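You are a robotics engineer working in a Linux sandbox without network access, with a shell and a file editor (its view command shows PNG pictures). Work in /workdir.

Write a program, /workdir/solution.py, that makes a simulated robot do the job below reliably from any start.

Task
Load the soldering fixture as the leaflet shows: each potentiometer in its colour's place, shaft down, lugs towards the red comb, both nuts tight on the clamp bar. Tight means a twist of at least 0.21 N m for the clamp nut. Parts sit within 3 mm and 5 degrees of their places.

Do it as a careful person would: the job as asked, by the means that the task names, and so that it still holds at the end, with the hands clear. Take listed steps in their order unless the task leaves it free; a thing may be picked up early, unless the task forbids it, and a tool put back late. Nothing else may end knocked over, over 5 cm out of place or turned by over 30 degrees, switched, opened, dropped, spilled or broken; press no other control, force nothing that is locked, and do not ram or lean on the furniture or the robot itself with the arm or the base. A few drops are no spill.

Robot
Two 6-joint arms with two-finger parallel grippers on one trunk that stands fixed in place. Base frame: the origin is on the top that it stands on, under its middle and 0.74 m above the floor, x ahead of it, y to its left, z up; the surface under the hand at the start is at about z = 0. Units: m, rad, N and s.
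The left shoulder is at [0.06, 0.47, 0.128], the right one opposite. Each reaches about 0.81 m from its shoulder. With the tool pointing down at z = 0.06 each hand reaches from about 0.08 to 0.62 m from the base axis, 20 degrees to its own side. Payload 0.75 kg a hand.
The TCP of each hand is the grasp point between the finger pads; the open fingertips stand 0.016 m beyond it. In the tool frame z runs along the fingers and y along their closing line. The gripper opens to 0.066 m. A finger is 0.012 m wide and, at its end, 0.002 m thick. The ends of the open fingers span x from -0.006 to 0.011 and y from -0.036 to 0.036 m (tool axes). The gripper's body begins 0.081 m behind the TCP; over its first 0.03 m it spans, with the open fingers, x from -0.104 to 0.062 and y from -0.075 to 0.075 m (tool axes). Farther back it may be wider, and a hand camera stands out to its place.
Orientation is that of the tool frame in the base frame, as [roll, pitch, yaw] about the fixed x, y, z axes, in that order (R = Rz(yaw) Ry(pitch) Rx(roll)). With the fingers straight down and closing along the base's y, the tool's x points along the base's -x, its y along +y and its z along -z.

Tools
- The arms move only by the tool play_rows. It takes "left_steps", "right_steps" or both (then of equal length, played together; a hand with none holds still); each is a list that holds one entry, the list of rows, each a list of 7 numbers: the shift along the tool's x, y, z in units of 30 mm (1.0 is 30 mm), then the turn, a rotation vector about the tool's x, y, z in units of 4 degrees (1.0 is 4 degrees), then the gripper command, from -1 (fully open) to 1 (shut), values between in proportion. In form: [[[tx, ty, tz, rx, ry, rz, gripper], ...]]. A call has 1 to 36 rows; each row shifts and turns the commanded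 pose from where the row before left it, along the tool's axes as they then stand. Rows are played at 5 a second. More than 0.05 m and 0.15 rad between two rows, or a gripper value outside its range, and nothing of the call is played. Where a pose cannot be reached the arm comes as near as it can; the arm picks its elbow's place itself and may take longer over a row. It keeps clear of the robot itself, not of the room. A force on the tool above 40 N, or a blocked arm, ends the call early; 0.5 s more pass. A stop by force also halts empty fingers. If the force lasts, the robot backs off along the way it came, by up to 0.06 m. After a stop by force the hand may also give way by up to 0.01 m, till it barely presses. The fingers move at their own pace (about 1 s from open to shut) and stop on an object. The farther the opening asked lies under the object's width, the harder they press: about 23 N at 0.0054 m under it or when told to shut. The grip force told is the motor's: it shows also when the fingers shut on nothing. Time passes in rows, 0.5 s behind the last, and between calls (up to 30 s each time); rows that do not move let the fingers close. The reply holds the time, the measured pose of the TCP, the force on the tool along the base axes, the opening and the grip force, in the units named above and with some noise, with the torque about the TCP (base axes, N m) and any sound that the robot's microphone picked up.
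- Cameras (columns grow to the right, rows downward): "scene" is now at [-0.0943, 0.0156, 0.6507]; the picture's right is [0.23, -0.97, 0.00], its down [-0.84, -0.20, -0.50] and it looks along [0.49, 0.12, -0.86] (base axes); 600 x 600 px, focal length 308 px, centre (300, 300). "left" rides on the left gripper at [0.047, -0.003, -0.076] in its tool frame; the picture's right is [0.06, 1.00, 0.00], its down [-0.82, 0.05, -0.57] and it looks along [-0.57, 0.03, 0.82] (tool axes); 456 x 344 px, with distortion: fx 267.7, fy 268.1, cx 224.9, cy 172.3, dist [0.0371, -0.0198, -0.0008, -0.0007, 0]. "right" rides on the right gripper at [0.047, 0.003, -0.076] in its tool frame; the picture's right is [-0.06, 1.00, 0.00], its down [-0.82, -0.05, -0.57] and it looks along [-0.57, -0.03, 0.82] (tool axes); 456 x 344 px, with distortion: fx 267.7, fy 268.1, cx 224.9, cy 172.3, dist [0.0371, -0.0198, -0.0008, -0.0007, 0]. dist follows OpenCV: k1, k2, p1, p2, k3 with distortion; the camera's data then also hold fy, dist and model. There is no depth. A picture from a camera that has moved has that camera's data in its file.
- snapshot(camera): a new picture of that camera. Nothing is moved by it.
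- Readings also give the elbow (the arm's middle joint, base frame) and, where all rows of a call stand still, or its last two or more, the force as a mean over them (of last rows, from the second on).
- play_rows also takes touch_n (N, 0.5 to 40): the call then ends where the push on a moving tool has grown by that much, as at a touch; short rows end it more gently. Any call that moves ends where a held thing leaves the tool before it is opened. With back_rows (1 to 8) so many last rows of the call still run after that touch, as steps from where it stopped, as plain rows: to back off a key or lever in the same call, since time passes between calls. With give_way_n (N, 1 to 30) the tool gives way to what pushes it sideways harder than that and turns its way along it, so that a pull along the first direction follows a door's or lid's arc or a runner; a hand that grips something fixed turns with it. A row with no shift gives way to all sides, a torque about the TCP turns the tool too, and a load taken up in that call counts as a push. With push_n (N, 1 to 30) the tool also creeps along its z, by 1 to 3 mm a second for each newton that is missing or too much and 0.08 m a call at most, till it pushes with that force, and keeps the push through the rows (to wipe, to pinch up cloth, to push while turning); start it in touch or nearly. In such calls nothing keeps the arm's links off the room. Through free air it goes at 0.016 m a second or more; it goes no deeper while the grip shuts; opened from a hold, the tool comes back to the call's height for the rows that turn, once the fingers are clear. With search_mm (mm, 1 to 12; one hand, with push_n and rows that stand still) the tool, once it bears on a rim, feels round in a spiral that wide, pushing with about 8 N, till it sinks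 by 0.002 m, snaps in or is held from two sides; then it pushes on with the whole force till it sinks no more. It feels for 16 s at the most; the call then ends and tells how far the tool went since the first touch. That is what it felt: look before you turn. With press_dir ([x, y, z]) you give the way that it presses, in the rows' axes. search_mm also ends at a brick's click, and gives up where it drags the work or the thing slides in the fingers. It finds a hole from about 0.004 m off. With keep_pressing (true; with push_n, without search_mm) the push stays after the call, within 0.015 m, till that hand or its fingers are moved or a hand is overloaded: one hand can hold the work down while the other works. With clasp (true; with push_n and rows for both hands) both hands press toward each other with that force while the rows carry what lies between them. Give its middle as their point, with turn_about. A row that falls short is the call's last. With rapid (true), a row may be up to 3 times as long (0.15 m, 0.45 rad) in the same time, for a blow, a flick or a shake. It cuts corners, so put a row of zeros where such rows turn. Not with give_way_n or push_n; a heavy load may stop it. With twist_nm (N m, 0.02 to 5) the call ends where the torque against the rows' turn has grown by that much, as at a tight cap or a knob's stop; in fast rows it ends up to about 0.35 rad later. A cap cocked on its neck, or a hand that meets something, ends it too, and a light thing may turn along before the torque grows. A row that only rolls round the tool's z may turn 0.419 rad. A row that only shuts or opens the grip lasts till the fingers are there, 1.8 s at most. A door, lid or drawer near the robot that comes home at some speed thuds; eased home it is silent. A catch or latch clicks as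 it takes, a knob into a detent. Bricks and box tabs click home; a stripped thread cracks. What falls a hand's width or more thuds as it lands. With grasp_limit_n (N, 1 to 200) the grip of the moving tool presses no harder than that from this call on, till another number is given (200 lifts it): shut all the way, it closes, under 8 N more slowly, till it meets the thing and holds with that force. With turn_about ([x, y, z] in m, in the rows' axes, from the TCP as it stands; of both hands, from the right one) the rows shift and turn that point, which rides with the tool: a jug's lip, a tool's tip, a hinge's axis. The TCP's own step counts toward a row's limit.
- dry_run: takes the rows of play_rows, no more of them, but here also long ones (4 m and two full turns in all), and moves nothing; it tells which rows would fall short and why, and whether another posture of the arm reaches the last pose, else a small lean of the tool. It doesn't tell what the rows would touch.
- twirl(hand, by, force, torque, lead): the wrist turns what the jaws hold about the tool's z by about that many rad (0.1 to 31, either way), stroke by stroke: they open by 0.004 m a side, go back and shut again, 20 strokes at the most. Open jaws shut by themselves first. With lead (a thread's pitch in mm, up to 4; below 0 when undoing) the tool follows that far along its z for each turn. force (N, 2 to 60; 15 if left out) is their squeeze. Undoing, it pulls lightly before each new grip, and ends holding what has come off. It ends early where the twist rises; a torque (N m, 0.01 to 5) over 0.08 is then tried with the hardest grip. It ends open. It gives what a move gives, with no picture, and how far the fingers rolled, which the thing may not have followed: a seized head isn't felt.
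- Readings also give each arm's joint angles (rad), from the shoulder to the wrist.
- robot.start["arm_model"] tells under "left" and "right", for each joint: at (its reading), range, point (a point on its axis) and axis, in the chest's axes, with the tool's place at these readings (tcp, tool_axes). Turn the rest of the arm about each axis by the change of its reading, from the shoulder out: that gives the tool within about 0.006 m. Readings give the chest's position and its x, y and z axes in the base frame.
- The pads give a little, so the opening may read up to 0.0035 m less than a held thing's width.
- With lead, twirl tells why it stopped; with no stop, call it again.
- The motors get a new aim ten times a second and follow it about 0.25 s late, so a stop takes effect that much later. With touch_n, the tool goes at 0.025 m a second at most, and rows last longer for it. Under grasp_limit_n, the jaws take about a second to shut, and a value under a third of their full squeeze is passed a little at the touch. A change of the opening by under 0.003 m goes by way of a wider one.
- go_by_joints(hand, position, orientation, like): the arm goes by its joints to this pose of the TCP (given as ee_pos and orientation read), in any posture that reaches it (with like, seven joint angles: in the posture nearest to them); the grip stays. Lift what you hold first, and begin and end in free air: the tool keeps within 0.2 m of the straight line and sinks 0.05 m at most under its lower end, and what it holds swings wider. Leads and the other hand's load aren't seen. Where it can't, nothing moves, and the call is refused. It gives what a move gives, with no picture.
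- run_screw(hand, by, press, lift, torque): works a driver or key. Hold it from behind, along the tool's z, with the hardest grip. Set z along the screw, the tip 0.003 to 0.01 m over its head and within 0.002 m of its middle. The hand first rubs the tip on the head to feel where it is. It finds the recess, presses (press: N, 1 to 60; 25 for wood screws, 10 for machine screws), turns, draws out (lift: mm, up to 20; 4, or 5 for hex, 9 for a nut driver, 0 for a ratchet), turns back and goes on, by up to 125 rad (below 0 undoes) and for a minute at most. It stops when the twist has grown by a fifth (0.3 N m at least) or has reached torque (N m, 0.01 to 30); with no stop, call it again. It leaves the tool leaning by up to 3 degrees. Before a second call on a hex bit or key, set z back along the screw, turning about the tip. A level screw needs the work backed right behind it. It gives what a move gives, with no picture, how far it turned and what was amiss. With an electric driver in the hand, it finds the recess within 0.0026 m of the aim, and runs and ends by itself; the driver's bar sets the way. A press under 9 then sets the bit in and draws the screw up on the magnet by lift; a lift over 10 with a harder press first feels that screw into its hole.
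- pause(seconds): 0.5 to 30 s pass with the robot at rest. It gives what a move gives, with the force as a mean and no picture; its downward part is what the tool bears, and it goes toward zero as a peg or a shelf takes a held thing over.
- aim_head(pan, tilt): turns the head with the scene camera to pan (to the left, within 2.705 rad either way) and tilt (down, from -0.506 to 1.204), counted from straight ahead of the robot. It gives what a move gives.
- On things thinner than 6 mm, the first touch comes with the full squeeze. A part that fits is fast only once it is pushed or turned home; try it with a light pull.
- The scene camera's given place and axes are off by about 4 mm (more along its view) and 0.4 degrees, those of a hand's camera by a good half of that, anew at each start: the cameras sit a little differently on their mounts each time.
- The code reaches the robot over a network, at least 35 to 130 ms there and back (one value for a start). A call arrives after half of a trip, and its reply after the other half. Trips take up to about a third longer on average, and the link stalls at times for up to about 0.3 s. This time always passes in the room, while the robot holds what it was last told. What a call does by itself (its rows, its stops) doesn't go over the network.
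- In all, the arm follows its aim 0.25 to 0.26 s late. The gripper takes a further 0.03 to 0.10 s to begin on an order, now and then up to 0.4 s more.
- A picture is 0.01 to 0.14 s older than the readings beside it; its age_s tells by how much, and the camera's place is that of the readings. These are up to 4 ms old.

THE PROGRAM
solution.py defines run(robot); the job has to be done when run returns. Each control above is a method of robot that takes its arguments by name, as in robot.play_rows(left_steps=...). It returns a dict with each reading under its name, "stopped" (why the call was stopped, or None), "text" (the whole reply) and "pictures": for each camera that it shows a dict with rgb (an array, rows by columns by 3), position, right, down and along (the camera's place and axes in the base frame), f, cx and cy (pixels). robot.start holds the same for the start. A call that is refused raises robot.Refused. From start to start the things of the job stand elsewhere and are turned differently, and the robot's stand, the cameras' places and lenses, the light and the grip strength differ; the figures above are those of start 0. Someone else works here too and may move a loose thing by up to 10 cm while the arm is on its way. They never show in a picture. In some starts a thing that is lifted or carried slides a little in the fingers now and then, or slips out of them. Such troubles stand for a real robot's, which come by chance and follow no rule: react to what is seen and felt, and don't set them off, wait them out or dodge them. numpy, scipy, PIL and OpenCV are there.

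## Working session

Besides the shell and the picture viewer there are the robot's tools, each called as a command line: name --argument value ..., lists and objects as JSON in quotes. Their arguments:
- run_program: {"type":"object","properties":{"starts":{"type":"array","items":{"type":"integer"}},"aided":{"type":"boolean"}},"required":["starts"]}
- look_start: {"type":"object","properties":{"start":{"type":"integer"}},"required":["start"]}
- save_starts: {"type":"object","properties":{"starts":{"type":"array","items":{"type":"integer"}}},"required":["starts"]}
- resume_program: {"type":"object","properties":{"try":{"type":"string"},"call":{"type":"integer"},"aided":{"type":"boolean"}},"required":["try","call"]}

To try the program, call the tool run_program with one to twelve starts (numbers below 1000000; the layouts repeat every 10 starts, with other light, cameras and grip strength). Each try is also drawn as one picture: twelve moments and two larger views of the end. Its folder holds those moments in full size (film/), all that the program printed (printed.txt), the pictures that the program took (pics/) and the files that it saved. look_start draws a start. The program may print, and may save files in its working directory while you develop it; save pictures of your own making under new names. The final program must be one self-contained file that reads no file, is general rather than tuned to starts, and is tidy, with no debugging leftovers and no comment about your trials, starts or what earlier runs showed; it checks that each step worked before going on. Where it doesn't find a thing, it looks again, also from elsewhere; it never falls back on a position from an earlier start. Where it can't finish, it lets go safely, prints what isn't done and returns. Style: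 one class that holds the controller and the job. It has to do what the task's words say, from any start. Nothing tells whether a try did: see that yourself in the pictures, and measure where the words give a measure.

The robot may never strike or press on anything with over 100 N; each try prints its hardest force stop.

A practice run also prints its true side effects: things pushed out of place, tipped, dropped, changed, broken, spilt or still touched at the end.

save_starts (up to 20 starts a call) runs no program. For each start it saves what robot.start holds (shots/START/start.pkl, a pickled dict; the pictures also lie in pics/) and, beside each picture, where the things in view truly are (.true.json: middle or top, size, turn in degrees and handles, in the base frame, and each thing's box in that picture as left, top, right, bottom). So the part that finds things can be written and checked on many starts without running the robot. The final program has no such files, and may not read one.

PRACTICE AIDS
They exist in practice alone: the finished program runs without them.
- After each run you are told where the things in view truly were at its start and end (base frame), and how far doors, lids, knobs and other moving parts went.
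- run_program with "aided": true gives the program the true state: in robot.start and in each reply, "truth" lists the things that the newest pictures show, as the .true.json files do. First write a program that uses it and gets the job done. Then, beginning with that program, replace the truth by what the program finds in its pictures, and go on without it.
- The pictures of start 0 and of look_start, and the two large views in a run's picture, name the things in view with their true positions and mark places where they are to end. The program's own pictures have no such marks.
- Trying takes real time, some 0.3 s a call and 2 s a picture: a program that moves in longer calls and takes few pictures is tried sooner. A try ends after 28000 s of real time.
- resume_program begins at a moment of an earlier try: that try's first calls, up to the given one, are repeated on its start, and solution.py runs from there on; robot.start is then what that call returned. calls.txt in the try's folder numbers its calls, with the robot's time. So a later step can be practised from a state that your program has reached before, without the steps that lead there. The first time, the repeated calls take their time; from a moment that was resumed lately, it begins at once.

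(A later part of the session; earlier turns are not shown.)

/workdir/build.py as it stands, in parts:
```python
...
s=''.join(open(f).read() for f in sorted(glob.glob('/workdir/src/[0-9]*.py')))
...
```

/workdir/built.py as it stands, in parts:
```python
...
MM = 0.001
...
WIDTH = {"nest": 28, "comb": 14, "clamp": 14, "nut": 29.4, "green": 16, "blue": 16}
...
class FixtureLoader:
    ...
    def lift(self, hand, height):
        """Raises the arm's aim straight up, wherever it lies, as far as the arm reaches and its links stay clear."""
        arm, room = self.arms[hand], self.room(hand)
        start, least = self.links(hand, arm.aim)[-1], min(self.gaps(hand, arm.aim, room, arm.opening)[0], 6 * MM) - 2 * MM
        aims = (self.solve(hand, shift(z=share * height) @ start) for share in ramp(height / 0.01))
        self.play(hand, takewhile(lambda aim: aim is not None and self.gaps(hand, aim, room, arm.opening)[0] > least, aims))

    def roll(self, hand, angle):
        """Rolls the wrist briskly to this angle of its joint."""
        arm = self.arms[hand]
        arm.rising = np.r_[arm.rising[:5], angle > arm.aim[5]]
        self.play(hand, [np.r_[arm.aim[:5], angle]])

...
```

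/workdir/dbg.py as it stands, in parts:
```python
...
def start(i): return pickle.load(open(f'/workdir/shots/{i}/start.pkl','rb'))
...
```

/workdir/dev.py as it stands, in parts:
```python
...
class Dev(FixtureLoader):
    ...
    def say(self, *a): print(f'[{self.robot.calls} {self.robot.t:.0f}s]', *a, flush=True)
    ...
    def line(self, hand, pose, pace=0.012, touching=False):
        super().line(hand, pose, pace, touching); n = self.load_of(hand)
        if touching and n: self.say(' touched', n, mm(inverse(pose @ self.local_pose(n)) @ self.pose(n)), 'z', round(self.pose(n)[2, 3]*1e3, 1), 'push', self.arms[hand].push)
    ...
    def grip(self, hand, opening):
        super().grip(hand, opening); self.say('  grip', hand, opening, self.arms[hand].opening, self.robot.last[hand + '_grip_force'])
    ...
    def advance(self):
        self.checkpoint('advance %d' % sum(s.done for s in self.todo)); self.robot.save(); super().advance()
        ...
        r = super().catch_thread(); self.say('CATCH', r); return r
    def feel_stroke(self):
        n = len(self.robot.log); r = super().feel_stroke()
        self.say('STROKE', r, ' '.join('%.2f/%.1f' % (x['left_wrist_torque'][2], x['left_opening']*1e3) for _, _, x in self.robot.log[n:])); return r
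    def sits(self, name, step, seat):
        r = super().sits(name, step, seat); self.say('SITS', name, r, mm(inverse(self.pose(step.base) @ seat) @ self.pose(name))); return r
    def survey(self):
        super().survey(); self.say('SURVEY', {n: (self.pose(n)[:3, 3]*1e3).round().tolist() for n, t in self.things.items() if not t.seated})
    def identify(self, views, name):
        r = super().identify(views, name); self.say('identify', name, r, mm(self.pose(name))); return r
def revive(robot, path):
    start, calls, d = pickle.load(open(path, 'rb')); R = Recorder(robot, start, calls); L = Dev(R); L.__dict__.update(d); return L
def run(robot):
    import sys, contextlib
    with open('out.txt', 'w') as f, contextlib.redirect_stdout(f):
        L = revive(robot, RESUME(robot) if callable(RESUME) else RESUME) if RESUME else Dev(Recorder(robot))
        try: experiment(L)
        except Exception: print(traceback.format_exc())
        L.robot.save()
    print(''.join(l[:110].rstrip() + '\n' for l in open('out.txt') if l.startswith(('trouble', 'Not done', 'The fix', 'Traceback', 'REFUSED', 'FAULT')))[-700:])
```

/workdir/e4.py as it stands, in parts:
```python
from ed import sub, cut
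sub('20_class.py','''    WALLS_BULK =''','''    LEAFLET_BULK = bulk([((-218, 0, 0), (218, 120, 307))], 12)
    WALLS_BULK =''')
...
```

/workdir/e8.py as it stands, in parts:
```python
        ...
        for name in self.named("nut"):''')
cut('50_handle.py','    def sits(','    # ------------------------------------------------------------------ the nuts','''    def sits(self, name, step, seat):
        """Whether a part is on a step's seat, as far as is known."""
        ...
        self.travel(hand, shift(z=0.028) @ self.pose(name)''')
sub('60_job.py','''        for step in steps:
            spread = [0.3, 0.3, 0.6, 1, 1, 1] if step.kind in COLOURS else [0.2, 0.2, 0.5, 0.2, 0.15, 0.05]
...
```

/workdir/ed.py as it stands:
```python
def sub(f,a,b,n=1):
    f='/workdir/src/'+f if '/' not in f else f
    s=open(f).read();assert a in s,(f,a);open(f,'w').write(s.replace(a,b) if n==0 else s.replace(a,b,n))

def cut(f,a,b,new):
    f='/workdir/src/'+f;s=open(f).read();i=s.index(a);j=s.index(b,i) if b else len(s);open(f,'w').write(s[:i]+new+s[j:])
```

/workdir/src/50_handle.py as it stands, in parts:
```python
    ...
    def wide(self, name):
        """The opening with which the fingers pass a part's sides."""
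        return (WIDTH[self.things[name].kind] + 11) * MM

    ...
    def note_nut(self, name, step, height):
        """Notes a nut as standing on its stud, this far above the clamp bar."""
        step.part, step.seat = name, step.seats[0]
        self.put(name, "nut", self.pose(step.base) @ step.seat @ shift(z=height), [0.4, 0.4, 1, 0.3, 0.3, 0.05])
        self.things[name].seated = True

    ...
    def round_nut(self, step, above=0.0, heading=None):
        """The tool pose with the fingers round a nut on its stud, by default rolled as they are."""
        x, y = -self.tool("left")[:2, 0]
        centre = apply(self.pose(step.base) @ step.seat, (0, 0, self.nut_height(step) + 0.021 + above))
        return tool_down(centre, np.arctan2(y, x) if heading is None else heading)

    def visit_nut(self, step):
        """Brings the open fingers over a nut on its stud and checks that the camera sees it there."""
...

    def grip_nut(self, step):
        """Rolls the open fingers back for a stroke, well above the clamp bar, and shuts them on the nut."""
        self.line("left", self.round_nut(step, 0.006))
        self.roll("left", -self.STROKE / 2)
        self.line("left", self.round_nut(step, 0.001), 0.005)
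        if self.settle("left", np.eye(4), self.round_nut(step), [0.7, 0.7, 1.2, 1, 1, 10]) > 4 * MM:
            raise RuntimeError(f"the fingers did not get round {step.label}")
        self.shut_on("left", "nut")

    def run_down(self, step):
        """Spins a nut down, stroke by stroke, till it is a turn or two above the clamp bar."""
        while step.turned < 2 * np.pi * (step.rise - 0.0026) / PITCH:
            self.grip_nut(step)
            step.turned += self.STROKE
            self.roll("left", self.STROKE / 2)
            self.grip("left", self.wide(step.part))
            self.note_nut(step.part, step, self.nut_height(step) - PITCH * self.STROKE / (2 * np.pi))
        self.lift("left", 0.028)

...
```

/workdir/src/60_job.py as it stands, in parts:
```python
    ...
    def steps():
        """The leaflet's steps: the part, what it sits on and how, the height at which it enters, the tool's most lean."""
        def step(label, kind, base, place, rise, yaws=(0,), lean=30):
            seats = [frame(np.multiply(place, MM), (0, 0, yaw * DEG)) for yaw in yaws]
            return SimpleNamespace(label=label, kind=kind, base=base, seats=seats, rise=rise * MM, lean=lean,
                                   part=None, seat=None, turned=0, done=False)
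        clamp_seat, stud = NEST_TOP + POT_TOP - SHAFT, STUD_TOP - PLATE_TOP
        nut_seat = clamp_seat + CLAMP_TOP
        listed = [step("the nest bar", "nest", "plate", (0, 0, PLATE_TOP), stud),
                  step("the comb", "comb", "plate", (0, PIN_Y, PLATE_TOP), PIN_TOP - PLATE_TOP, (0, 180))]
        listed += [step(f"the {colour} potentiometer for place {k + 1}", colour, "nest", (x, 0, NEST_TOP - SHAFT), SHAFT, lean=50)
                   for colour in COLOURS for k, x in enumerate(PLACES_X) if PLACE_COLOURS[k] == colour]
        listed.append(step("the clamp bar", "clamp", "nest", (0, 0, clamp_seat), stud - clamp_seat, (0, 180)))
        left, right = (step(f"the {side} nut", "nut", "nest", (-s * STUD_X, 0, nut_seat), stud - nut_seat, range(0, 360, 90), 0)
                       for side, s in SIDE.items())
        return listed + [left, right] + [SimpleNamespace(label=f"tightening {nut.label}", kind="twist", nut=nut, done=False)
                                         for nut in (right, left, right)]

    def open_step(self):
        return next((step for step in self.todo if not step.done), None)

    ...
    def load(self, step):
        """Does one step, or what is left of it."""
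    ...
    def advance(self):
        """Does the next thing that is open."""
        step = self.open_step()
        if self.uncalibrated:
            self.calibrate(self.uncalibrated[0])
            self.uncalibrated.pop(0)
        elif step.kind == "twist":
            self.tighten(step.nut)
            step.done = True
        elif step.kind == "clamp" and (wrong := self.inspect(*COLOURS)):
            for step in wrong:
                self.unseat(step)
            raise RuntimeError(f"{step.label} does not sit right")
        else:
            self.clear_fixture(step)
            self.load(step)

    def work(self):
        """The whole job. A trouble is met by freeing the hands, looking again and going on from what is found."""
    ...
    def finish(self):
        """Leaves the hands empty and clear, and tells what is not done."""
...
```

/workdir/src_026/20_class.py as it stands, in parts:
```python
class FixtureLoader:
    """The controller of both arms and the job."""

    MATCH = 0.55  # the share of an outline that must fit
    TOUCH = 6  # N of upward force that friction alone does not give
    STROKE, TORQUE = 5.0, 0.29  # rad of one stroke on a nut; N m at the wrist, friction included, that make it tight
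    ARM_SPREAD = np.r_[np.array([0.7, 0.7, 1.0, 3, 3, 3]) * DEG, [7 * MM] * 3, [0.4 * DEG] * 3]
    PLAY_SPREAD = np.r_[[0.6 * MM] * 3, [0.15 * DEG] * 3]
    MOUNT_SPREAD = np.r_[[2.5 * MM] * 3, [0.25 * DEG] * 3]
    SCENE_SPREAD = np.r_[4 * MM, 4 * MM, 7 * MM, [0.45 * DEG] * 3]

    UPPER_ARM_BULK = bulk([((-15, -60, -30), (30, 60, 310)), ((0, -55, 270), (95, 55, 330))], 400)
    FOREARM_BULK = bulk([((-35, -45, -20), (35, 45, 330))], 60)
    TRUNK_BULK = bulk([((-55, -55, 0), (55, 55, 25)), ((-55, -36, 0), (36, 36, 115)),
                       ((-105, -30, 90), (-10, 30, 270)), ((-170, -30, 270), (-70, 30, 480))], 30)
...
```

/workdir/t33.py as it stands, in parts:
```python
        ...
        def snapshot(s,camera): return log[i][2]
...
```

```bash
cd /workdir && cat src/25_find.py src/35_plan.py
```

```text
    # ------------------------------------------------------------------ finding things

    def on_bench(self, points, margin=0.0):
        x, y = apply(inverse(self.pose("plate")), points).T[:2] / MM
        return (BENCH_X[0] + margin < x) & (x < BENCH_X[1] - margin) & (BENCH_Y[0] + margin < y) & (y < BENCH_Y[1] - margin)

    def plan_view(self, view, height, skip):
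        """The picture laid on a level plane in cells of 2 mm: colours, which cells show, and where they are."""
        x, y = np.meshgrid(np.arange(-0.12, 0.7, 2 * MM), np.arange(-0.42, 0.68, 2 * MM))
        cells = np.stack([x, y, np.full_like(x, height)], axis=-1)
        pixels = np.float32(self.pixels(view, apply(inverse(self.eye(view)), cells)))
        shown = cv2.remap(self.uncovered(view, skip), pixels, None, cv2.INTER_NEAREST) > 0
        if "plate" in self.things:
            shown &= self.on_bench(cells.reshape(-1, 3), -30).reshape(x.shape)
        return cv2.remap(view.rgb, pixels, None, cv2.INTER_LINEAR), shown, cells

    def pattern(self, kind, rgb, table):
        """Spots on a block (x and y in mm, weight) and a field over the plan view on which they add up where it lies."""
        if kind == "nest":
            dark = tone_of(rgb, "dark")
            spots = [(x, 0, 1 / 14) for x in (-STUD_X, *PLACES_X[:-1], STUD_X)]
            spots += [(x + s * 8.8, -11.5, 1 / 45) for x in PLACES_X for s in ENDS]
            field = 5 * (cv2.GaussianBlur(dark, (0, 0), 0.8) - cv2.GaussianBlur(dark, (0, 0), 2.5))
            tinted = cv2.dilate(np.uint8(tone_of(rgb, "wood") > 0.7), np.ones((3, 3)))
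            return np.array(spots), np.clip(field, -0.5, 1 - tinted)
        low, high = self.shapes[kind].boxes[0] / MM
        x, y = np.meshgrid(np.arange(low[0] - 13, high[0] + 14, 2), np.arange(low[1] - 13, high[1] + 14, 2))
        outside = np.maximum.reduce([low[0] - x, x - high[0], low[1] - y, y - high[1]])
        weights = (outside < 0) / np.sum(outside < 0) - (outside > 4) / np.sum(outside > 4)
        tone = {"plate": "dark", "rack": "wood", "comb": "red", "clamp": "orange"}[kind]
        field = 1.3 * (tone_of(rgb, tone) - tone_of(table, tone))
        if kind == "clamp":
            field -= 2 * np.maximum(tone_of(rgb, "red") - 0.6, 0)
        if kind == "comb":
            field -= np.maximum(tone_of(rgb, "green") + 0.6, 0)
        return np.column_stack([x.ravel(), y.ravel(), weights.ravel()]), np.clip(field, 0, 1)

    def best_pattern(self, view, kind, yaws):
        """The score and level pose at which a block's pattern fits best."""
        height = self.shapes[kind].boxes[0, 1, 2] * (1 if kind == "nest" else 0.8)
        rgb, shown, cells = self.plan_view(view, height, [kind, *self.named("nut", *COLOURS)])
        spots, field = self.pattern(kind, rgb, np.median(rgb[shown], axis=0))
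        field, best = np.float32(np.where(shown, field, 0 if kind == "nest" else 0.25)), (-np.inf, None)
        for yaw in yaws:
            kernel = np.zeros((221, 221), np.float32)
            column, row = (apply(spin(z=yaw), spots * (0.5, 0.5, 0))[:, :2] + 110).round().astype(int).T
            np.add.at(kernel, (row, column), spots[:, 2])
            scores = cv2.filter2D(field, -1, kernel, borderType=cv2.BORDER_CONSTANT)
            _, score, _, (column, row) = cv2.minMaxLoc(scores)
            if score > best[0]:
                best = (score, frame((*cells[row, column, :2], 0), (0, 0, yaw)))
        return best

    def find_block(self, view, kind, former=0.0):
        """Looks for the plate, the rack or a bar anywhere in the picture and notes it if its outline fits there,
        and no worse than it did at its former place."""
        yaws = {"plate": np.arange(-130, -50, 2), "nest": np.arange(0, 360, 1.5)}.get(kind, np.arange(-90, 90, 2.5))
        (score, pose), before = self.best_pattern(view, kind, yaws * DEG), self.belief()
        self.put(kind, kind, pose, [4, 4, 0.05, 0.05, 0.05, 1.2])
        if score < 0.25 or self.fit([view], [kind], [kind]).get(kind, 0) < max(self.MATCH, former - 0.03):
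            if former < self.MATCH:
                self.forget(kind)
            else:
                self.come_back(before)
        return kind in self.things

    def find_leaflet(self, view):
        """The leaflet leans behind the plate; its outline tells just where."""
        self.put("leaflet", "leaflet", self.pose("plate") @ frame((0, 0.175, 0), (-30 * DEG, 0, 0)), [14, 14, 2, 0.5, 0.3, 2])
        before = self.belief()
        seen = self.fit([view], ["leaflet"], ["leaflet"]).get("leaflet", 0) >= self.MATCH
        pose = self.pose("leaflet") @ shift(y=0 if seen else -0.015)
        self.come_back(before)
        self.put("leaflet", "leaflet", pose, [0] * 6)

    def new_name(self, kind):
        self.count += 1
        return f"{kind} {self.count}"

    def colour_spots(self, view, colour):
        """Pixels of the patches of this colour that have a potentiometer's size and lie on the bench."""
        strength, eye, clear = tone_of(view.rgb, colour), self.eye(view), self.free_pixels(view)
        mask = cv2.morphologyEx(np.uint8(strength > 0.26), cv2.MORPH_CLOSE, np.ones((2, 2)))
        _, labels, stats, centres = cv2.connectedComponentsWithStats(mask)
        points = self.on_level(view, centres, 0.02)
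        depth = apply(inverse(eye), points)[:, 2]
        sizes = stats[:, 4] / (0.016 * view.focal[0] / depth) ** 2
        for label in np.flatnonzero(sizes[1:] > 8) + 1:
            cv2.fillConvexPoly(clear, cv2.convexHull(cv2.findNonZero(np.uint8(labels == label))), 0)
        likely = (0.25 < sizes) & (sizes < 4.5) & (stats[:, 4] >= 5) & self.on_bench(points) & ((view.camera == "scene") | (depth < 0.45))
        likely &= ~self.hidden(eye[:3, 3], points, {view.camera, *self.things} - {"leaflet"})
        return [centres[k] for k in np.flatnonzero(likely) if strength[labels == k].max() > 0.38 and clear[labels == k].mean() > 0.8]

    def pot_pixel(self, view, name):
        """Where a potentiometer's body should show, and its size there."""
        point = apply(inverse(self.eye(view)) @ self.pose(name), BODY)
        return self.pixels(view, point), 0.016 * view.focal[0] / max(point[2], 0.02)

    def offsets(self, view, name, spots):
        """How far from a potentiometer's body the rays through these pixels pass."""
        origin = self.eye(view)[:3, 3]
        rays = unit(self.on_level(view, spots, 0) - origin) if spots else np.zeros((0, 3))
        return np.linalg.norm(np.cross(rays, apply(self.pose(name), BODY) - origin), axis=1)

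    def spot_pots(self, view):
        """Notes the potentiometers that are new in this picture and forgets the loose ones that have gone."""
        for colour in COLOURS:
            spots, vague = self.colour_spots(view, colour), self.unexamined()
            claimed = np.zeros(len(spots), bool)
            for name in sorted(self.named(colour), key=lambda name: (name in vague) + self.offsets(view, name, spots).min(initial=1)):
                offsets = self.offsets(view, name, spots)
                if name in vague and np.any(offsets + claimed < 0.038):
                    self.note_pot(name, colour, view, spots[np.argmin(offsets + claimed)])
                elif (name in vague and np.any(offsets < 0.022)) or self.has_gone(view, name):
                    self.forget(name)
                    continue
                claimed |= self.offsets(view, name, spots) < 0.022
            while not claimed.all():
                self.note_pot(name := self.new_name(colour), colour, view, spots[claimed.argmin()])
                claimed |= self.offsets(view, name, spots) < 0.022

    def note_pot(self, name, colour, view, pixel):
        """Notes a potentiometer of which only the place in a picture is known."""
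        self.put(name, colour, shift(*self.on_level(view, pixel, 0.02)[0, :2]), [6, 6, 6, 1, 1, 1])

    def has_gone(self, view, name):
        """Whether a loose potentiometer's place is in plain sight and shows nothing of its colour."""
        thing, (pixel, size) = self.things[name], self.pot_pixel(view, name)
        inside = np.all((pixel > 1.5 * size) & (pixel < np.subtract(view.rgb.shape[1::-1], 1.5 * size)))
        if thing.hand or thing.seated or size < 5 or not inside:
            return False
        free = cv2.getRectSubPix(np.float32(self.uncovered(view, [name, "plate"])), (int(1.5 * size) + 1,) * 2, tuple(pixel))
        return free.min() > 0.5 and tone_of(cv2.getRectSubPix(view.rgb, (int(size),) * 2, tuple(pixel)), thing.kind).max() < 0.3

    def spot_nuts(self, view):
        """Notes the dark discs of a nut's size that are new in this picture."""
        rgb, shown, cells = self.plan_view(view, 0.011, self.named(*COLOURS))
        light = np.where(shown, rgb.max(axis=2), np.median(rgb[shown]))
        radius = np.hypot(*np.meshgrid(*[np.arange(-26, 27, 2)] * 2))
        inner, ring = radius < 12.5, np.abs(radius - 22) < 3.5
        score = cv2.filter2D(np.log(light + 8), -1, ring / ring.sum() - inner / inner.sum(), borderType=cv2.BORDER_REPLICATE)
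        score = np.pad(score[13:-13, 13:-13], 13)
        while score.max() > 0.35:
            row, column = np.unravel_index(score.argmax(), score.shape)
            cv2.circle(score, (int(column), int(row)), 12, 0, -1)
            patch = light[row - 13:row + 14, column - 13:column + 14]
            if np.percentile(patch[inner], 88) < 0.68 * np.percentile(patch[ring], 30) and self.on_bench(cells[row, column]):
                name = self.new_name("nut")
                self.put(name, "nut", shift(*cells[row, column, :2]), [3, 3, 0.05, 0.05, 0.05, 0.05])
                if self.fit([view], [name], [name]).get(name, 0) < self.MATCH:
                    self.forget(name)

    def pot_evidence(self, view, name):
        """For each pixel, how much it speaks for body, disc, lug board, shaft and lug."""
        rgb, size = view.rgb, self.pot_pixel(view, name)[1]
        coloured = np.clip(8 * (tone_of(rgb, self.things[name].kind) - 0.33), -2, 2)
        light = np.log(rgb.mean(axis=2) + 8)
        around = np.log(cv2.medianBlur(np.uint8(rgb.mean(axis=2).clip(0, 255)), 2 * int(size) + 1) + 8.0)
        brown = np.minimum.reduce([8 * tone_of(rgb, "wood") - 1.1, 20 * tone_of(rgb, "red"), (140 - rgb[..., 1]) / 15])
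        tinted = np.ptp(rgb, axis=2) > 0.22 * rgb.max(axis=2)
        shaft = np.clip(8 * cv2.GaussianBlur(np.abs(light - around), (0, 0), size / 25) - 0.5, -0.5, 0.5)
        lug = np.clip(14 * (light - cv2.GaussianBlur(light, (0, 0), size / 9)) - 0.4, -0.8, 1.5)
        disc = np.clip(3 * (light - np.log(70)), -1.5, 0.6) - np.maximum(coloured, 0)
        board = np.clip(brown, -1.5, 2) * self.uncovered(view, ["plate", "nest", *self.named(*COLOURS)])
        fields = np.stack([coloured, disc, board, np.where(tinted, -0.5, shaft), np.where(coloured > 0, -1, lug)])
        return np.pad(fields * self.free_pixels(view), ((0, 0), (1, 1), (1, 1)))

    def pot_scores(self, view, evidence, poses):
        """The evidence that a potentiometer's visible surface gathers at each of these poses."""
        eye, surface = self.eye(view), self.surface
        turns, centres = poses[:, :3, :3], poses[:, :3] @ np.r_[BODY, 1]
        origin = np.einsum("hji,hj->hi", turns, eye[:3, 3] - centres)
        sight = origin[:, None] - surface.points
        facing = np.maximum(np.einsum("hpi,pi->hp", unit(sight), surface.normals), 0)
        half = np.array([7.7, 7.7, 5.7]) * MM
        low, high = (-half - surface.points) / (sight + 1e-9), (half - surface.points) / (sight + 1e-9)
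        enter, leave = np.minimum(low, high).max(axis=2), np.maximum(low, high).min(axis=2)
        points = (surface.points @ turns.transpose(0, 2, 1) + centres[:, None] - eye[:3, 3]) @ eye[:3, :3]
        column, row = np.clip(self.pixels(view, points).round() + 1, 0, np.subtract(evidence.shape[:0:-1], 1)).astype(int).T
        weights = facing * ((enter > leave) | (leave < 0)) * surface.areas / points[..., 2] ** 2
        return np.sum(weights * evidence[surface.looks, row.T, column.T], axis=1) * view.focal[0] ** 2

    def pot_judge(self, views, name):
        """A function that tells how well each of some poses of a potentiometer explains these pictures."""
        seen = [(view, self.pot_evidence(view, name), self.pot_pixel(view, name)[1]) for view in views]
        return lambda poses: sum(self.pot_scores(view, evidence, poses) / size ** 2 for view, evidence, size in seen)

    def best_twin(self, name, judge):
        """The best of the poses that give a potentiometer's body its present outline, and by how much it is better."""
        twins = np.array([self.pose(name) @ shift(*BODY) @ spin(y=flip * np.pi) @ spin(z=quarter * np.pi / 2) @ shift(*-BODY)
                          for flip in range(2) for quarter in range(4)])
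        scores = judge(twins)
        return twins[scores.argmax()], scores.max() - scores[0]

    def lowest(self, kind, pose):
        return apply(pose, self.shapes[kind].cloud)[:, 2].min()

    def pot_guesses(self, view, name, pixel, judge):
        """Poses for a potentiometer whose body shows at a pixel, one from each way to rest, the best first."""
        colour, ray = self.things[name].kind, unit(self.on_level(view, pixel, 0)[0] - self.eye(view)[:3, 3])
        found = []
        for rest in pot_rests():
            height = -self.lowest(colour, rest @ shift(*-BODY))
            poses = np.array([frame(self.on_level(view, pixel, height + up * MM)[0], (0, 0, yaw * DEG)) @ rest
                              for up in (0, 12, 24, 34) for yaw in range(0, 360, 10)])
            for width in (1, 0.8, 0.6, 0.45, 0.3):
                poses = np.repeat(poses[np.argsort(-judge(poses @ shift(*-BODY)))[:8]], 12, axis=0)
                noise = self.random.normal(size=(len(poses), 7)) * width * (np.arange(len(poses)) % 12 > 0)[:, None]
                poses[:, :3, :3] = Rotation.from_rotvec(noise[:, :3] * 7 * DEG).as_matrix() @ poses[:, :3, :3]
                poses[:, :3, 3] += noise[:, 3:6] * 0.8 * MM + noise[:, 6:] * ray * 4 * MM
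            scores = judge(poses := poses @ shift(*-BODY))
            found.append((scores.max(), poses[scores.argmax()]))
        return [pose for _, pose in sorted(found, key=lambda pair: -pair[0])]

    def fit_pot(self, views, name, guess, spread):
        """Fits a potentiometer's outline from a guess whose spread is given about its body, in the room's axes."""
        self.put(name, self.things[name].kind, guess, [0] * 6)
        self.loosen(name, in_units(spread), inverse(guess) @ shift(*apply(guess, BODY)))
        return self.fit(views, [name], [name]).get(name, 0)

    def identify(self, views, name):
        """Finds how a potentiometer stands or lies, from close pictures. True if a pose fits them."""
        view, colour = views[-1], self.things[name].kind
        offsets = self.offsets(view, name, spots := self.colour_spots(view, colour))
        if offsets.min(initial=1) > 0.026:
            return False
        judge, free = self.pot_judge(views, name), [2.5, 2.5, 2.5, 6, 6, 6]
        before, options = self.belief(), []
        for guess in self.pot_guesses(view, name, spots[offsets.argmin()], judge)[:3]:
            match = self.fit_pot(views, name, guess, free)
            twin, _ = self.best_twin(name, judge)
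            options.append((judge(twin[None])[0] + match, twin))
            self.come_back(before)
        match = self.fit_pot(views, name, max(options, key=lambda option: option[0])[1], free)
        if self.bring_to_rest(views, name, match) < self.MATCH:
            return False
        self.things[name].examined = True
        self.spot_pots(view)
        return True

    def bring_to_rest(self, views, name, match):
        """Fits a potentiometer anew as resting on the table, squarely if it may be, unless that matches clearly worse."""
        pose, before = self.pose(name), self.belief()
        centre, up = apply(pose, BODY), max(np.vstack([pose[:3, :3].T, -pose[:3, :3].T]), key=lambda axis: axis[2])
        square = shift(*centre) @ frame(turn=unit(np.cross(up, (0, 0, 1))) * np.arccos(min(up[2], 1))) @ shift(*-centre) @ pose
        for rest, tilt, most in ((square, 0.3, 20), (pose, 2, 90)):
            gap = self.lowest(self.things[name].kind, rest)
            if up[2] > np.cos(most * DEG) and gap < 4 * MM:
                if (resting := self.fit_pot(views, name, shift(z=-gap) @ rest, [1.5, 1.5, 0.3, tilt, tilt, 2])) > match - 0.08:
                    return resting
                self.come_back(before)
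        return match

    # ------------------------------------------------------------------ keeping clear

    def reach(self, hand, pose):
        """Joint angles for this tool pose, or None if there are none that work well."""
        q = self.joints_for(hand, pose)
        return q if q is not None and np.all((self.POSTURES[:, 0] < q) & (q < self.POSTURES[:, 1])) else None

    def radius(self, hand, pose):
        return np.linalg.norm((pose[:3, 3] - self.arms[hand].shoulder)[:2])

    def whim(self, pose):
        """A cost for tool poses like those of this step's setbacks, and a random one, so that another way gets tried."""
        alike = sum(np.linalg.norm((pose - other)[:2, 3]) < 0.04 and np.sum(pose[:3, :3] * other[:3, :3]) > 2.87
                    for other in self.setbacks)
        return 2 * alike + self.random.random() * min(len(self.setbacks), 4)

    def load_of(self, hand):
        return next((name for name, thing in self.things.items() if thing.hand == hand), None)

    def scenery(self):
        """(pose, bulk) of the walls, of what stands along them, and of the leaflet with the space behind it."""
        bench, leaflet = (self.pose(name) if name in self.things else shift(z=-2) for name in ("plate", "leaflet"))
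        return [(bench, self.WALLS_BULK), (bench, self.CLUTTER_BULK), (leaflet, self.LEAFLET_BULK)]

    def room(self, hand, skip=()):
        """What this arm must not meet: the walls alone, and everything."""
        scenery = self.scenery()
        return merged(scenery[:1]), merged(scenery + self.bodies([hand, self.load_of(hand), "leaflet", *skip]))

    def gaps(self, hand, q, room, opening, load=None):
        """How clear the arm's links and the hand with its load are of the room, and how high the hand is."""
        upper_arm, forearm, gripper = self.arm_bodies(hand, q, opening)
        carried = [gripper] + ([(gripper[0] @ self.local_pose(load), self.shapes[self.things[load].kind])] if load else [])
        foot, spread = (*self.arms[hand].shoulder[:2], 0.022), (opening - 0.04) / 2
        shy = np.linalg.norm(apply(gripper[0], self.KEEP_OFF[:, :3]) - foot, axis=1) - self.KEEP_OFF[:, 3] - max(spread, 0)
        return np.array([min(distance(*upper_arm, room[0]), distance(*forearm, room[1]), *shy),
                         min(distance(*body, room[1]) for body in carried),
                         min(apply(pose, body.cloud)[:, 2].min() for pose, body in carried)])

    def rows_between(self, hand, start, goal):
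        """How many rows a move by the joints takes."""
        step = inverse(self.links(hand, start)[-1]) @ self.links(hand, goal)[-1]
        return max(np.linalg.norm(step[:3, 3]) / 0.04, np.linalg.norm(turn_of(step)) / 0.125, np.abs(goal - start).max() / 0.135)

    def waypoints(self, hand, start, goal, scatter):
        """Places to pass through: above both ends, farther in and out, in the open between them, and scattered about these."""
        found = []
        for q, out, up in product((start, goal), (0, 0.05, 0.12, -0.06, -0.14), (0.025, 0.07, 0.15)):
            found.append(self.reach(hand, shift(out * np.cos(q[0]), out * np.sin(q[0]), up) @ self.tool(hand, q)))
        for share, radius, height in product((0, 0.5, 1), (0.3, 0.42), (0.15, 0.27)):
            base = start[0] + share * (goal[0] - start[0])
            place = (*self.arms[hand].shoulder[:2] + radius * np.array([np.cos(base), np.sin(base)]), height)
            if (q := self.reach(hand, tool_down(place, base))) is not None:
                found += [np.r_[q[:5], roll] for roll in {0: [start[5]], 1: [goal[5]]}.get(share, [start[5], goal[5]])]
        farthest = max(LIFTING_REACH, self.radius(hand, self.tool(hand, goal)) + MM) if self.load_of(hand) == "nest" else np.inf
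        found = [q for q in found if q is not None]
        if scatter:
            found += [np.clip(q + scatter * self.random.normal(size=6), *self.POSTURES.T) for q in found + [start, goal] * 8]
        return [q for q in found if self.radius(hand, self.tool(hand, q)) < farthest]

    def route(self, hand, goal, margin, scatter):
        """The quickest chain of joint moves to a goal that keeps a margin (less near its ends), or None."""
        start, opening, room, load = self.arms[hand].q, self.arms[hand].opening, self.room(hand), self.load_of(hand)
        ends = [(self.tool(hand, q)[:3, 3], self.gaps(hand, q, room, opening, load)) for q in (start, goal)]

        def clear(q):
            place = self.tool(hand, q)[:3, 3]
            need = np.min([gaps - MM + 12 * margin * np.linalg.norm(place - end) * np.array([0.3, 1, 3]) for end, gaps in ends]
                          + [(margin, margin, 0.036 + margin)], axis=0)
            return np.all(self.gaps(hand, q, room, opening, load) >= need)

        def passable(a, b):
            count = int(self.rows_between(hand, a, b) * 2.5) + 3
            shares = sorted((np.arange(count) + 0.5) / count, key=lambda share: share * count * 0.618 % 1)
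            return all(clear(a + (b - a) * share) for share in [0.03, 0.97, *shares])

        if passable(start, goal):
            return [start, goal]
        nodes = [start, goal, *filter(clear, self.waypoints(hand, start, goal, scatter))]
        costs = np.array([[self.rows_between(hand, a, b) + 3 for b in nodes] for a in nodes])
        costs[0, 1], passed = np.inf, set()
        while (before := dijkstra(costs, indices=0, return_predecessors=True)[1])[1] >= 0:
            chain = [1]
            while chain[0]:
                chain.insert(0, before[chain[0]])
            for edge in set(zip(chain, chain[1:])) - passed:
                if not passable(nodes[edge[0]], nodes[edge[1]]):
                    costs[edge] = costs[edge[::-1]] = np.inf
                    break
                passed.add(edge)
            else:
                return [nodes[index] for index in chain]
        return None

    def travel(self, hand, pose, opening=None):
        """Brings the tool to a pose by a clear way; an empty hand may narrow before that or widen after it."""
        arm, self.goal = self.arms[hand], pose
        if not arm.aim_known:
            self.regain_aim(hand)
        if opening and opening < arm.opening - 1.5 * MM:
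            self.grip(hand, opening)
        goal = self.joints_for(hand, pose)
        chains = (self.route(hand, goal, margin * MM, scatter) for margin, scatter in ((18, 0), (9, 0.06), (4, 0.1), (4, 0.2)))
        if goal is None or not (chain := next(filter(None, chains), None)):
            raise RuntimeError(f"the {hand} arm has no clear way")
        care = 1.6 if self.load_of(hand) == "nest" else 1
        self.glide(hand, [a + (b - a) * share for a, b in zip(chain, chain[1:])
                          for share in ramp(max(care * self.rows_between(hand, a, b), 1.1))])
        if opening and opening > arm.opening + 1.5 * MM:
            self.grip(hand, opening)

    def park(self, hand):
        """Takes an arm to its side, out of the other's way and the head's view."""
        pose = tool_down((0.33, 0.42 * SIDE[hand], 0.28), 0)
        if np.abs(twist_of(inverse(self.tool(hand)) @ pose) / in_units([40, 40, 40, 20, 20, 20])).max() > 1:
            self.travel(hand, pose)

    def park_both(self):
        for hand in ("right", "left"):
            self.park(hand)
```

```bash
cd /workdir && grep -h "STROKE True" runs/026_start*/out.txt | cut -c1-420 | awk '{n=NF; s=""; for(i=(n>13?n-8:5);i<=n;i++) s=s" "$i; print $1,$2,s}' | head -40; echo; for r in runs/026_start*; do grep -h "grip left 0 " $r/out.txt | tail -1; done; cat prof.py
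```

```text
import sys,pickle,numpy as np
def profile(run):
    start,log=pickle.load(open(f'runs/{run}/log.pkl','rb'));prev=None;tot={};seq=[]
    for n,k,r in log:
        if 'left_joint angles' not in r: continue
        q=-r['left_joint angles'][6];p=np.array(r['left_ee_pos']);o=r['left_opening']
        if prev is not None and n=='play_rows' and 'left_steps' in k:
            rows=np.array(k['left_steps'][0])
            if np.all(rows[:,6]>0.99) and .022<o<.031 and np.abs(rows[:,:3]).max()<1e-3 and np.abs(rows[:,5]).max()>0.5 and p[2]<0.11:
                side='L' if p[1]>0.15 else 'R';tot[side]=tot.get(side,0)+q-prev
                seq.append((side,tot[side],q-prev,r['left_wrist_torque'][2],o*1e3,p[2]*1e3,r['left_wrist_force'][2]))
        prev=q
    return seq
if __name__=='__main__':
  for run in sys.argv[1:]:
    seq=profile(run);print(run)
    for i,s in enumerate(seq):
        last=i==len(seq)-1 or seq[i+1][0]!=s[0]
        if last and abs(s[2])<1:
            j=i
            while j>i-6 and seq[j-1][0]==s[0]: j-=1
            print('  ',s[0],' | '.join('%.2f d%.2f T%.2f o%.1f'%x[1:5] for x in seq[j:i+1]))grep: runs/026_start*/out.txt: No such file or directory
grep: runs/026_start31/out.txt: No such file or directory
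grep: runs/026_start32/out.txt: No such file or directory
grep: runs/026_start33/out.txt: No such file or directory
grep: runs/026_start34/out.txt: No such file or directory
grep: runs/026_start35/out.txt: No such file or directory
grep: runs/026_start36/out.txt: No such file or directory
grep: runs/026_start37/out.txt: No such file or directory
grep: runs/026_start38/out.txt: No such file or directory
grep: runs/026_start39/out.txt: No such file or directory
grep: runs/026_start40/out.txt: No such file or directory
```

```bash
cd /workdir && grep -h "FINE\|TRUTH" runs/03[23]*/out.txt | cut -c1-330 | head -60; cat src/10_shapes.py | sed -n 1,194p | grep -n "nut" 
```

```text
[613 985s] FINE the left nut 0.02/28.8 0.02/28.8 0.06/28.8 0.02/28.8 0.02/28.8 0.04/28.8 0.00/28.8 0.00/28.8 0.04/28.8 0.00/28.8 0.01/28.8 0.06/28.8 0.00/28.8 0.04/28.8 0.02/28.8 0.03/28.8 0.03/28.8 0.05/28.5 0.05/28.5 0.08/28.5 0.01/28.2 0.02/28.2
[616 986s] TRUTH stroke [('bar', (0.298, 0.18, 0.053), -90.0, 0, (0.046, 0.06)), ('nut', (0.298, 0.038, 0.068), -127.0, 0, (0.061, 0.076)), ('nut', (0.298, 0.322, 0.068), 65.0, 0, (0.061, 0.076))]
[648 1019s] FINE the right nut 0.01/26.9 0.03/26.9 0.01/26.9 0.03/26.9 0.03/26.9 0.02/26.9 0.04/26.9 0.03/26.9 0.05/26.9 0.02/26.9 0.00/26.9 0.07/26.9 0.06/26.9 0.04/26.9 0.07/26.9 0.02/26.9 0.02/26.9 0.04/26.9 0.03/26.9 0.04/26.9 0.03/26.9 0.04/26.9
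[651 1020s] TRUTH stroke [('bar', (0.298, 0.18, 0.053), -90.0, 0, (0.046, 0.06)), ('nut', (0.298, 0.038, 0.068), -43.0, 0, (0.06, 0.075)), ('nut', (0.298, 0.322, 0.068), 65.0, 0, (0.061, 0.076))]
[666 1040s] FINE the left nut 0.01/28.8 0.03/28.8 0.04/28.8 0.01/28.8 0.03/28.8 0.01/28.8 0.04/28.8
[670 1043s] TRUTH stroke [('bar', (0.298, 0.18, 0.053), -90.0, 0, (0.046, 0.06)), ('nut', (0.298, 0.038, 0.068), -43.0, 0, (0.06, 0.075)), ('nut', (0.298, 0.322, 0.068), -22.0, 0, (0.06, 0.075))]
[683 1060s] FINE the right nut 0.02/27.2 0.03/27.2 0.03/27.2 0.02/27.2 0.06/27.2 0.08/27.2 0.07/27.2
[687 1062s] TRUTH stroke [('bar', (0.298, 0.18, 0.053), -90.0, 0, (0.046, 0.06)), ('nut', (0.298, 0.038, 0.067), -127.0, 0, (0.06, 0.075)), ('nut', (0.298, 0.322, 0.068), -22.0, 0, (0.06, 0.075))]
[698 1077s] FINE the left nut 0.03/28.8 0.07/28.8 0.02/28.8 0.02/28.8
[702 1080s] TRUTH stroke [('bar', (0.298, 0.18, 0.053), -90.0, 0, (0.046, 0.06)), ('nut', (0.298, 0.038, 0.067), -127.0, 0, (0.06, 0.075)), ('nut', (0.298, 0.322, 0.068), -72.0, 0, (0.06, 0.075))]
[712 1096s] FINE the right nut 0.02/26.9 0.06/26.9 0.00/26.9 0.06/26.9
[716 1098s] TRUTH stroke [('bar', (0.298, 0.18, 0.053), -90.0, 0, (0.046, 0.06)), ('nut', (0.298, 0.038, 0.067), -177.0, 0, (0.06, 0.075)), ('nut', (0.298, 0.322, 0.068), -72.0, 0, (0.06, 0.075))]
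[727 1115s] FINE the left nut 0.05/28.8 0.06/28.8 0.06/28.8 0.08/28.8
[731 1118s] TRUTH stroke [('bar', (0.298, 0.18, 0.053), -90.0, 0, (0.046, 0.06)), ('nut', (0.298, 0.038, 0.067), -177.0, 0, (0.06, 0.075)), ('nut', (0.298, 0.322, 0.067), -121.0, 0, (0.06, 0.075))]
[741 1133s] FINE the right nut 0.05/27.2 0.05/27.2 0.08/27.2 0.11/27.2
[745 1136s] TRUTH stroke [('bar', (0.298, 0.18, 0.053), -90.0, 0, (0.046, 0.06)), ('nut', (0.298, 0.038, 0.067), 136.0, 0, (0.06, 0.075)), ('nut', (0.298, 0.322, 0.067), -121.0, 0, (0.06, 0.075))]
[756 1152s] FINE the left nut 0.16/29.1 0.22/29.1 0.25/29.1 0.12/28.2
[760 1154s] TRUTH stroke [('bar', (0.298, 0.18, 0.053), -90.0, 0, (0.046, 0.06)), ('nut', (0.298, 0.038, 0.067), 136.0, 0, (0.06, 0.075)), ('nut', (0.298, 0.322, 0.067), -153.0, 0, (0.06, 0.075))]
[770 1170s] FINE the right nut 0.20/26.9 0.21/26.9 0.22/26.9 0.25/26.9
[774 1172s] TRUTH stroke [('bar', (0.298, 0.18, 0.053), -90.0, 0, (0.046, 0.06)), ('nut', (0.298, 0.038, 0.067), 94.0, 0, (0.06, 0.075)), ('nut', (0.298, 0.322, 0.067), -153.0, 0, (0.06, 0.075))]
[783 1187s] FINE the left nut 0.34/26.9 0.56/27.2
[787 1190s] TRUTH stroke [('bar', (0.298, 0.18, 0.053), -90.0, 0, (0.046, 0.06)), ('nut', (0.298, 0.038, 0.067), 94.0, 0, (0.06, 0.075)), ('nut', (0.298, 0.322, 0.067), -162.0, 0, (0.06, 0.075))]
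[800 1209s] FINE the right nut 0.31/26.9 0.40/26.9 0.43/26.9 0.53/26.9
[804 1212s] TRUTH stroke [('bar', (0.298, 0.18, 0.053), -90.0, 0, (0.046, 0.06)), ('nut', (0.298, 0.038, 0.067), 52.0, 0, (0.06, 0.075)), ('nut', (0.298, 0.322, 0.067), -162.0, 0, (0.06, 0.075))]
[612 984s] FINE the left nut 0.04/28.8 0.07/28.8 0.05/28.8 0.02/28.8 0.08/28.8 0.03/28.8 0.06/28.8 0.00/28.8 0.05/28.8 0.03/28.8 0.00/28.8 0.00/28.8 0.04/28.5 0.05/28.5 0.01/28.5 0.01/28.5 0.00/28.5 0.03/28.5 0.03/28.5 0.07/28.5 0.01/28.5 0.07/28.5
[615 985s] TRUTH stroke [('bar', (0.298, 0.18, 0.053), -90.0, 0, (0.046, 0.06)), ('nut', (0.298, 0.038, 0.068), -127.0, 0, (0.061, 0.076)), ('nut', (0.298, 0.322, 0.068), 64.0, 0, (0.061, 0.076))]
[644 1016s] FINE the right nut 0.03/26.9 0.05/26.9 0.06/26.9 0.03/26.9 0.04/26.9 0.04/26.9 0.04/26.9 0.06/26.9 0.01/26.9 0.03/26.9 0.05/26.9 0.05/26.9 -0.01/26.9 0.04/26.9 0.04/26.9 0.03/26.9 0.06/26.9 0.05/26.9 0.02/26.9 0.02/26.9 0.03/26.9 0.05/26.9
[647 1018s] TRUTH stroke [('bar', (0.298, 0.18, 0.053), -90.0, 0, (0.046, 0.06)), ('nut', (0.298, 0.038, 0.068), -43.0, 0, (0.06, 0.075)), ('nut', (0.298, 0.322, 0.068), 64.0, 0, (0.061, 0.076))]
[670 1044s] FINE the left nut 0.06/28.8 0.07/28.8 0.06/28.8 0.03/28.8 0.04/28.8 0.03/28.8 0.00/28.8 0.02/28.8 0.03/28.8 0.03/28.8 0.03/28.8 0.02/28.8 0.06/28.8 0.03/28.8 0.05/28.8
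[674 1046s] TRUTH stroke [('bar', (0.298, 0.18, 0.053), -90.0, 0, (0.046, 0.06)), ('nut', (0.298, 0.038, 0.068), -43.0, 0, (0.06, 0.075)), ('nut', (0.298, 0.322, 0.067), -124.0, 0, (0.06, 0.075))]
[699 1073s] FINE the right nut 0.02/27.2 0.03/27.2 0.07/27.2 0.03/27.2 0.05/27.2 0.05/27.2 0.02/27.2 0.04/27.2 0.08/27.2 0.08/27.2 0.10/27.2 0.04/26.9 0.07/26.9 0.09/26.9 0.12/26.9
[703 1075s] TRUTH stroke [('bar', (0.298, 0.18, 0.053), -90.0, 0, (0.046, 0.06)), ('nut', (0.298, 0.038, 0.067), 134.0, 0, (0.06, 0.075)), ('nut', (0.298, 0.322, 0.067), -124.0, 0, (0.06, 0.075))]
[716 1091s] FINE the left nut 0.16/28.8 0.27/28.8 0.30/29.1 0.11/28.5 0.39/26.9 0.52/26.9
[720 1093s] TRUTH stroke [('bar', (0.298, 0.18, 0.053), -90.0, 0, (0.046, 0.06)), ('nut', (0.298, 0.038, 0.067), 134.0, 0, (0.06, 0.075)), ('nut', (0.298, 0.322, 0.067), -170.0, 0, (0.06, 0.075))]
[736 1113s] FINE the right nut 0.24/26.9 0.25/26.9 0.26/26.9 0.36/26.9 0.39/26.9 0.42/26.9 0.46/26.9 0.55/26.9
[740 1116s] TRUTH stroke [('bar', (0.298, 0.18, 0.053), -90.0, 0, (0.046, 0.06)), ('nut', (0.298, 0.038, 0.067), 48.0, 0, (0.06, 0.075)), ('nut', (0.298, 0.322, 0.067), -170.0, 0, (0.06, 0.075))]
[749 1130s] FINE the left nut 0.25/29.1 0.04/27.2
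[753 1132s] TRUTH stroke [('bar', (0.298, 0.18, 0.053), -90.0, 0, (0.046, 0.06)), ('nut', (0.298, 0.038, 0.067), 48.0, 0, (0.06, 0.075)), ('nut', (0.298, 0.322, 0.067), -170.0, 0, (0.06, 0.075))]
[778 1162s] FINE undo the right nut -0.36/27.2 -0.43/27.2 -0.36/27.2 -0.34/27.2 -0.26/27.2 -0.27/27.2 -0.24/27.2 -0.26/27.2 -0.20/27.2 -0.18/27.2 -0.11/27.2 -0.13/27.2 -0.09/27.2 -0.07/27.2
[781 1163s] TRUTH undone [('bar', (0.298, 0.18, 0.053), -90.0, 0, (0.046, 0.06)), ('nut', (0.298, 0.038, 0.068), -40.0, 0, (0.06, 0.075)), ('nut', (0.298, 0.322, 0.067), -170.0, 0, (0.06, 0.075))]
[795 1184s] FINE the left nut 0.11/28.8 0.20/28.8 0.31/28.8 0.21/28.8 0.25/27.2 0.45/26.9 0.52/27.2
[799 1187s] TRUTH stroke [('bar', (0.298, 0.18, 0.053), -90.0, 0, (0.046, 0.06)), ('nut', (0.298, 0.038, 0.068), -40.0, 0, (0.06, 0.075)), ('nut', (0.298, 0.322, 0.067), 135.0, 0, (0.06, 0.075))]
[822 1212s] FINE undo the left nut -0.11/28.5 -0.46/26.9 -0.34/26.9 -0.22/26.9 -0.10/26.9 -0.07/26.9 -0.08/26.9 -0.08/26.9 0.01/26.9 0.02/26.9 -0.03/26.9 0.01/26.9 -0.05/26.9 -0.09/26.9
[825 1214s] TRUTH undone [('bar', (0.298, 0.18, 0.053), -90.0, 0, (0.046, 0.06)), ('nut', (0.298, 0.038, 0.068), -40.0, 0, (0.06, 0.075)), ('nut', (0.298, 0.322, 0.068), 38.0, 0, (0.06, 0.075))]
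[852 1248s] FINE the right nut 0.02/27.2 0.04/27.2 0.05/27.2 0.01/27.2 0.03/27.2 0.04/27.2 0.01/27.2 0.06/27.2 0.04/27.2 0.03/27.2 0.07/27.2 0.05/26.9 0.04/26.9 0.06/26.9 0.10/26.9 0.14/26.9 0.39/27.2 0.04/28.2 0.22/25.9 0.53/25.0
[856 1251s] TRUTH stroke [('bar', (0.298, 0.18, 0.053), -90.0, 0, (0.046, 0.06)), ('nut', (0.298, 0.038, 0.067), 117.0, 0, (0.06, 0.075)), ('nut', (0.298, 0.322, 0.068), 38.0, 0, (0.06, 0.075))]
66:        "nut": shape([(cylinder(0, 0, (3.5, 15), 29.4), "dark")], [(disc(0, 0, 15, 6.4), "dark")],
98:    if kind == "nut":
108:        pose = pinch @ shift(0 if kind == "nut" else -2.6 * MM, 0, -depth * MM)
```

```bash
cd /workdir && cat > e1.py <<'EOF'
from ed import *
sub('20_class.py','''    STROKE, TORQUE = 5.0, 0.29  # rad of one stroke on a nut; N m at the wrist, friction included, that make it tight
''','''    STROKE, EASING = 5.0, 2.7  # rad on a nut: one stroke, and the way back from tight that frees the clamp bar
    TORQUE = 0.42  # N m at the wrist, with its friction and a reserve, on a tight nut
''')
sub('50_handle.py','''    def grip_nut(self, step):
        """Rolls the open fingers back for a stroke, well above the clamp bar, and shuts them on the nut."""
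        self.line("left", self.round_nut(step, 0.006))
        self.roll("left", -self.STROKE / 2)
''','''    def grip_nut(self, step, turn):
        """Rolls the open fingers back for a turn of so many rad, well above the clamp bar, and shuts them on the nut."""
        self.line("left", self.round_nut(step, 0.006))
        self.roll("left", -turn / 2)
''')
sub('50_handle.py','''            self.grip_nut(step)
            step.turned''','''            self.grip_nut(step, self.STROKE)
            step.turned''')
cut('50_handle.py','    def feel_stroke(self):',None,'''    def feel_stroke(self):
        """Turns a gripped nut in small steps. True once the wrist feels it tight; where the nut pries the fingers
        apart, they pass on no more, and less twist will do."""
        arm = self.arms["left"]
        narrowest, most = arm.opening, 0
        for angle in np.arange(arm.aim[5] + 0.22, self.STROKE / 2, 0.22):
            self.roll("left", angle)
            narrowest, most = min(narrowest, arm.opening), max(most, arm.twist)
            pried = (arm.opening - narrowest) / MM
            if most > self.TORQUE * (0.7 if pried > 0.8 else 0.83 if pried > 0.2 else 1):
                return True
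            if narrowest < (WIDTH["nut"] - 3.3) * MM:
                break
        return False

    def tighten(self, step, ease):
        """Turns a nut that has been run down till it is tight on the clamp bar and, with `ease`, a little back again."""
        self.visit_nut(step)
        self.note_nut(step.part, step, 0)
        for _ in range(7):
            self.grip_nut(step, self.STROKE)
            tight = self.feel_stroke()
            self.grip("left", self.wide(step.part))
            if tight:
                break
        else:
            raise RuntimeError(f"{step.label} does not get tight")
        if ease:
            self.grip_nut(step, -self.EASING)
            self.roll("left", -self.EASING / 2)
            self.grip("left", self.wide(step.part))
        self.lift("left", 0.028)
''')
sub('60_job.py','''        return listed + [left, right] + [SimpleNamespace(label=f"tightening {nut.label}", kind="twist", nut=nut, done=False)
                                         for nut in (right, left, right)]
''','''        # A nut that is tight before the other one is down tips the bar, so the first is eased again for the while.
        twists = [SimpleNamespace(label=f"tightening {nut.label}", kind="twist", nut=nut, ease=not count, done=False)
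                  for count, nut in enumerate((right, left, right, left))]
        return listed + [left, right] + twists
''')
sub('60_job.py','self.tighten(step.nut)','self.tighten(step.nut, step.ease)')
EOF
python e1.py && cat > nutt.py <<'EOF'
def RESUME(robot):
    t=robot.start['t'];import glob
    for run,cp in (('026_start31',583),('026_start35',692),('026_start40',534)):
        f='/workdir/runs/%s/cp_%d.pkl'%(run,cp)
        q=pickle.load(open(f,'rb'))[2]['arms']['left']
        if np.abs(q.signs*np.array(robot.start['left_joint angles'])[q.joints]-q.q).max()<0.004: print(f);return f
def truth(L,tag):
    r=L.robot.snapshot(camera='scene');r2=L.robot.snapshot(camera='left')
    L.say('TRUTH',tag,sorted({(t['name'][6:],tuple(t['centre']),t['yaw'],t.get('tilt'),tuple(t['foot_top_z'])) for t in r.get('truth',[])+r2.get('truth',[]) if 'clamp' in t['name']}))
def experiment(L):
    left,right=[s for s in L.todo if s.kind=='nut']
    L.todo=[s for s in L.todo if s.kind!='twist']+[SimpleNamespace(label=f"tightening {nut.label}", kind="twist", nut=nut, ease=not count, done=False) for count, nut in enumerate((right, left, right, left))]
    while L.open_step():
        L.advance();truth(L,'step')
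    L.work();L.finish()
EOF
python build.py dev.py nutt.py; grep -n "CHECKPOINT" runs/026_start35/printed.txt | tail -5;  grep -n "CHECKPOINT" runs/026_start40/printed.txt | tail -5; grep -n "CHECKPOINT" runs/026_start31/printed.txt | tail -5
```

```text
879:[566 974s] CHECKPOINT advance 11 566
940:[624 1082s] CHECKPOINT advance 12 624
1016:[692 1198s] CHECKPOINT advance 13 692
1034:[743 1253s] CHECKPOINT advance 14 743
1052:[796 1307s] CHECKPOINT advance 15 796
624:[413 714s] CHECKPOINT advance 11 413
689:[475 824s] CHECKPOINT advance 12 475
750:[534 928s] CHECKPOINT advance 13 534
768:[585 981s] CHECKPOINT advance 14 585
790:[643 1038s] CHECKPOINT advance 15 643
693:[463 749s] CHECKPOINT advance 11 463
753:[520 849s] CHECKPOINT advance 12 520
818:[583 954s] CHECKPOINT advance 13 583
838:[644 1016s] CHECKPOINT advance 14 644
856:[691 1068s] CHECKPOINT advance 15 691
```

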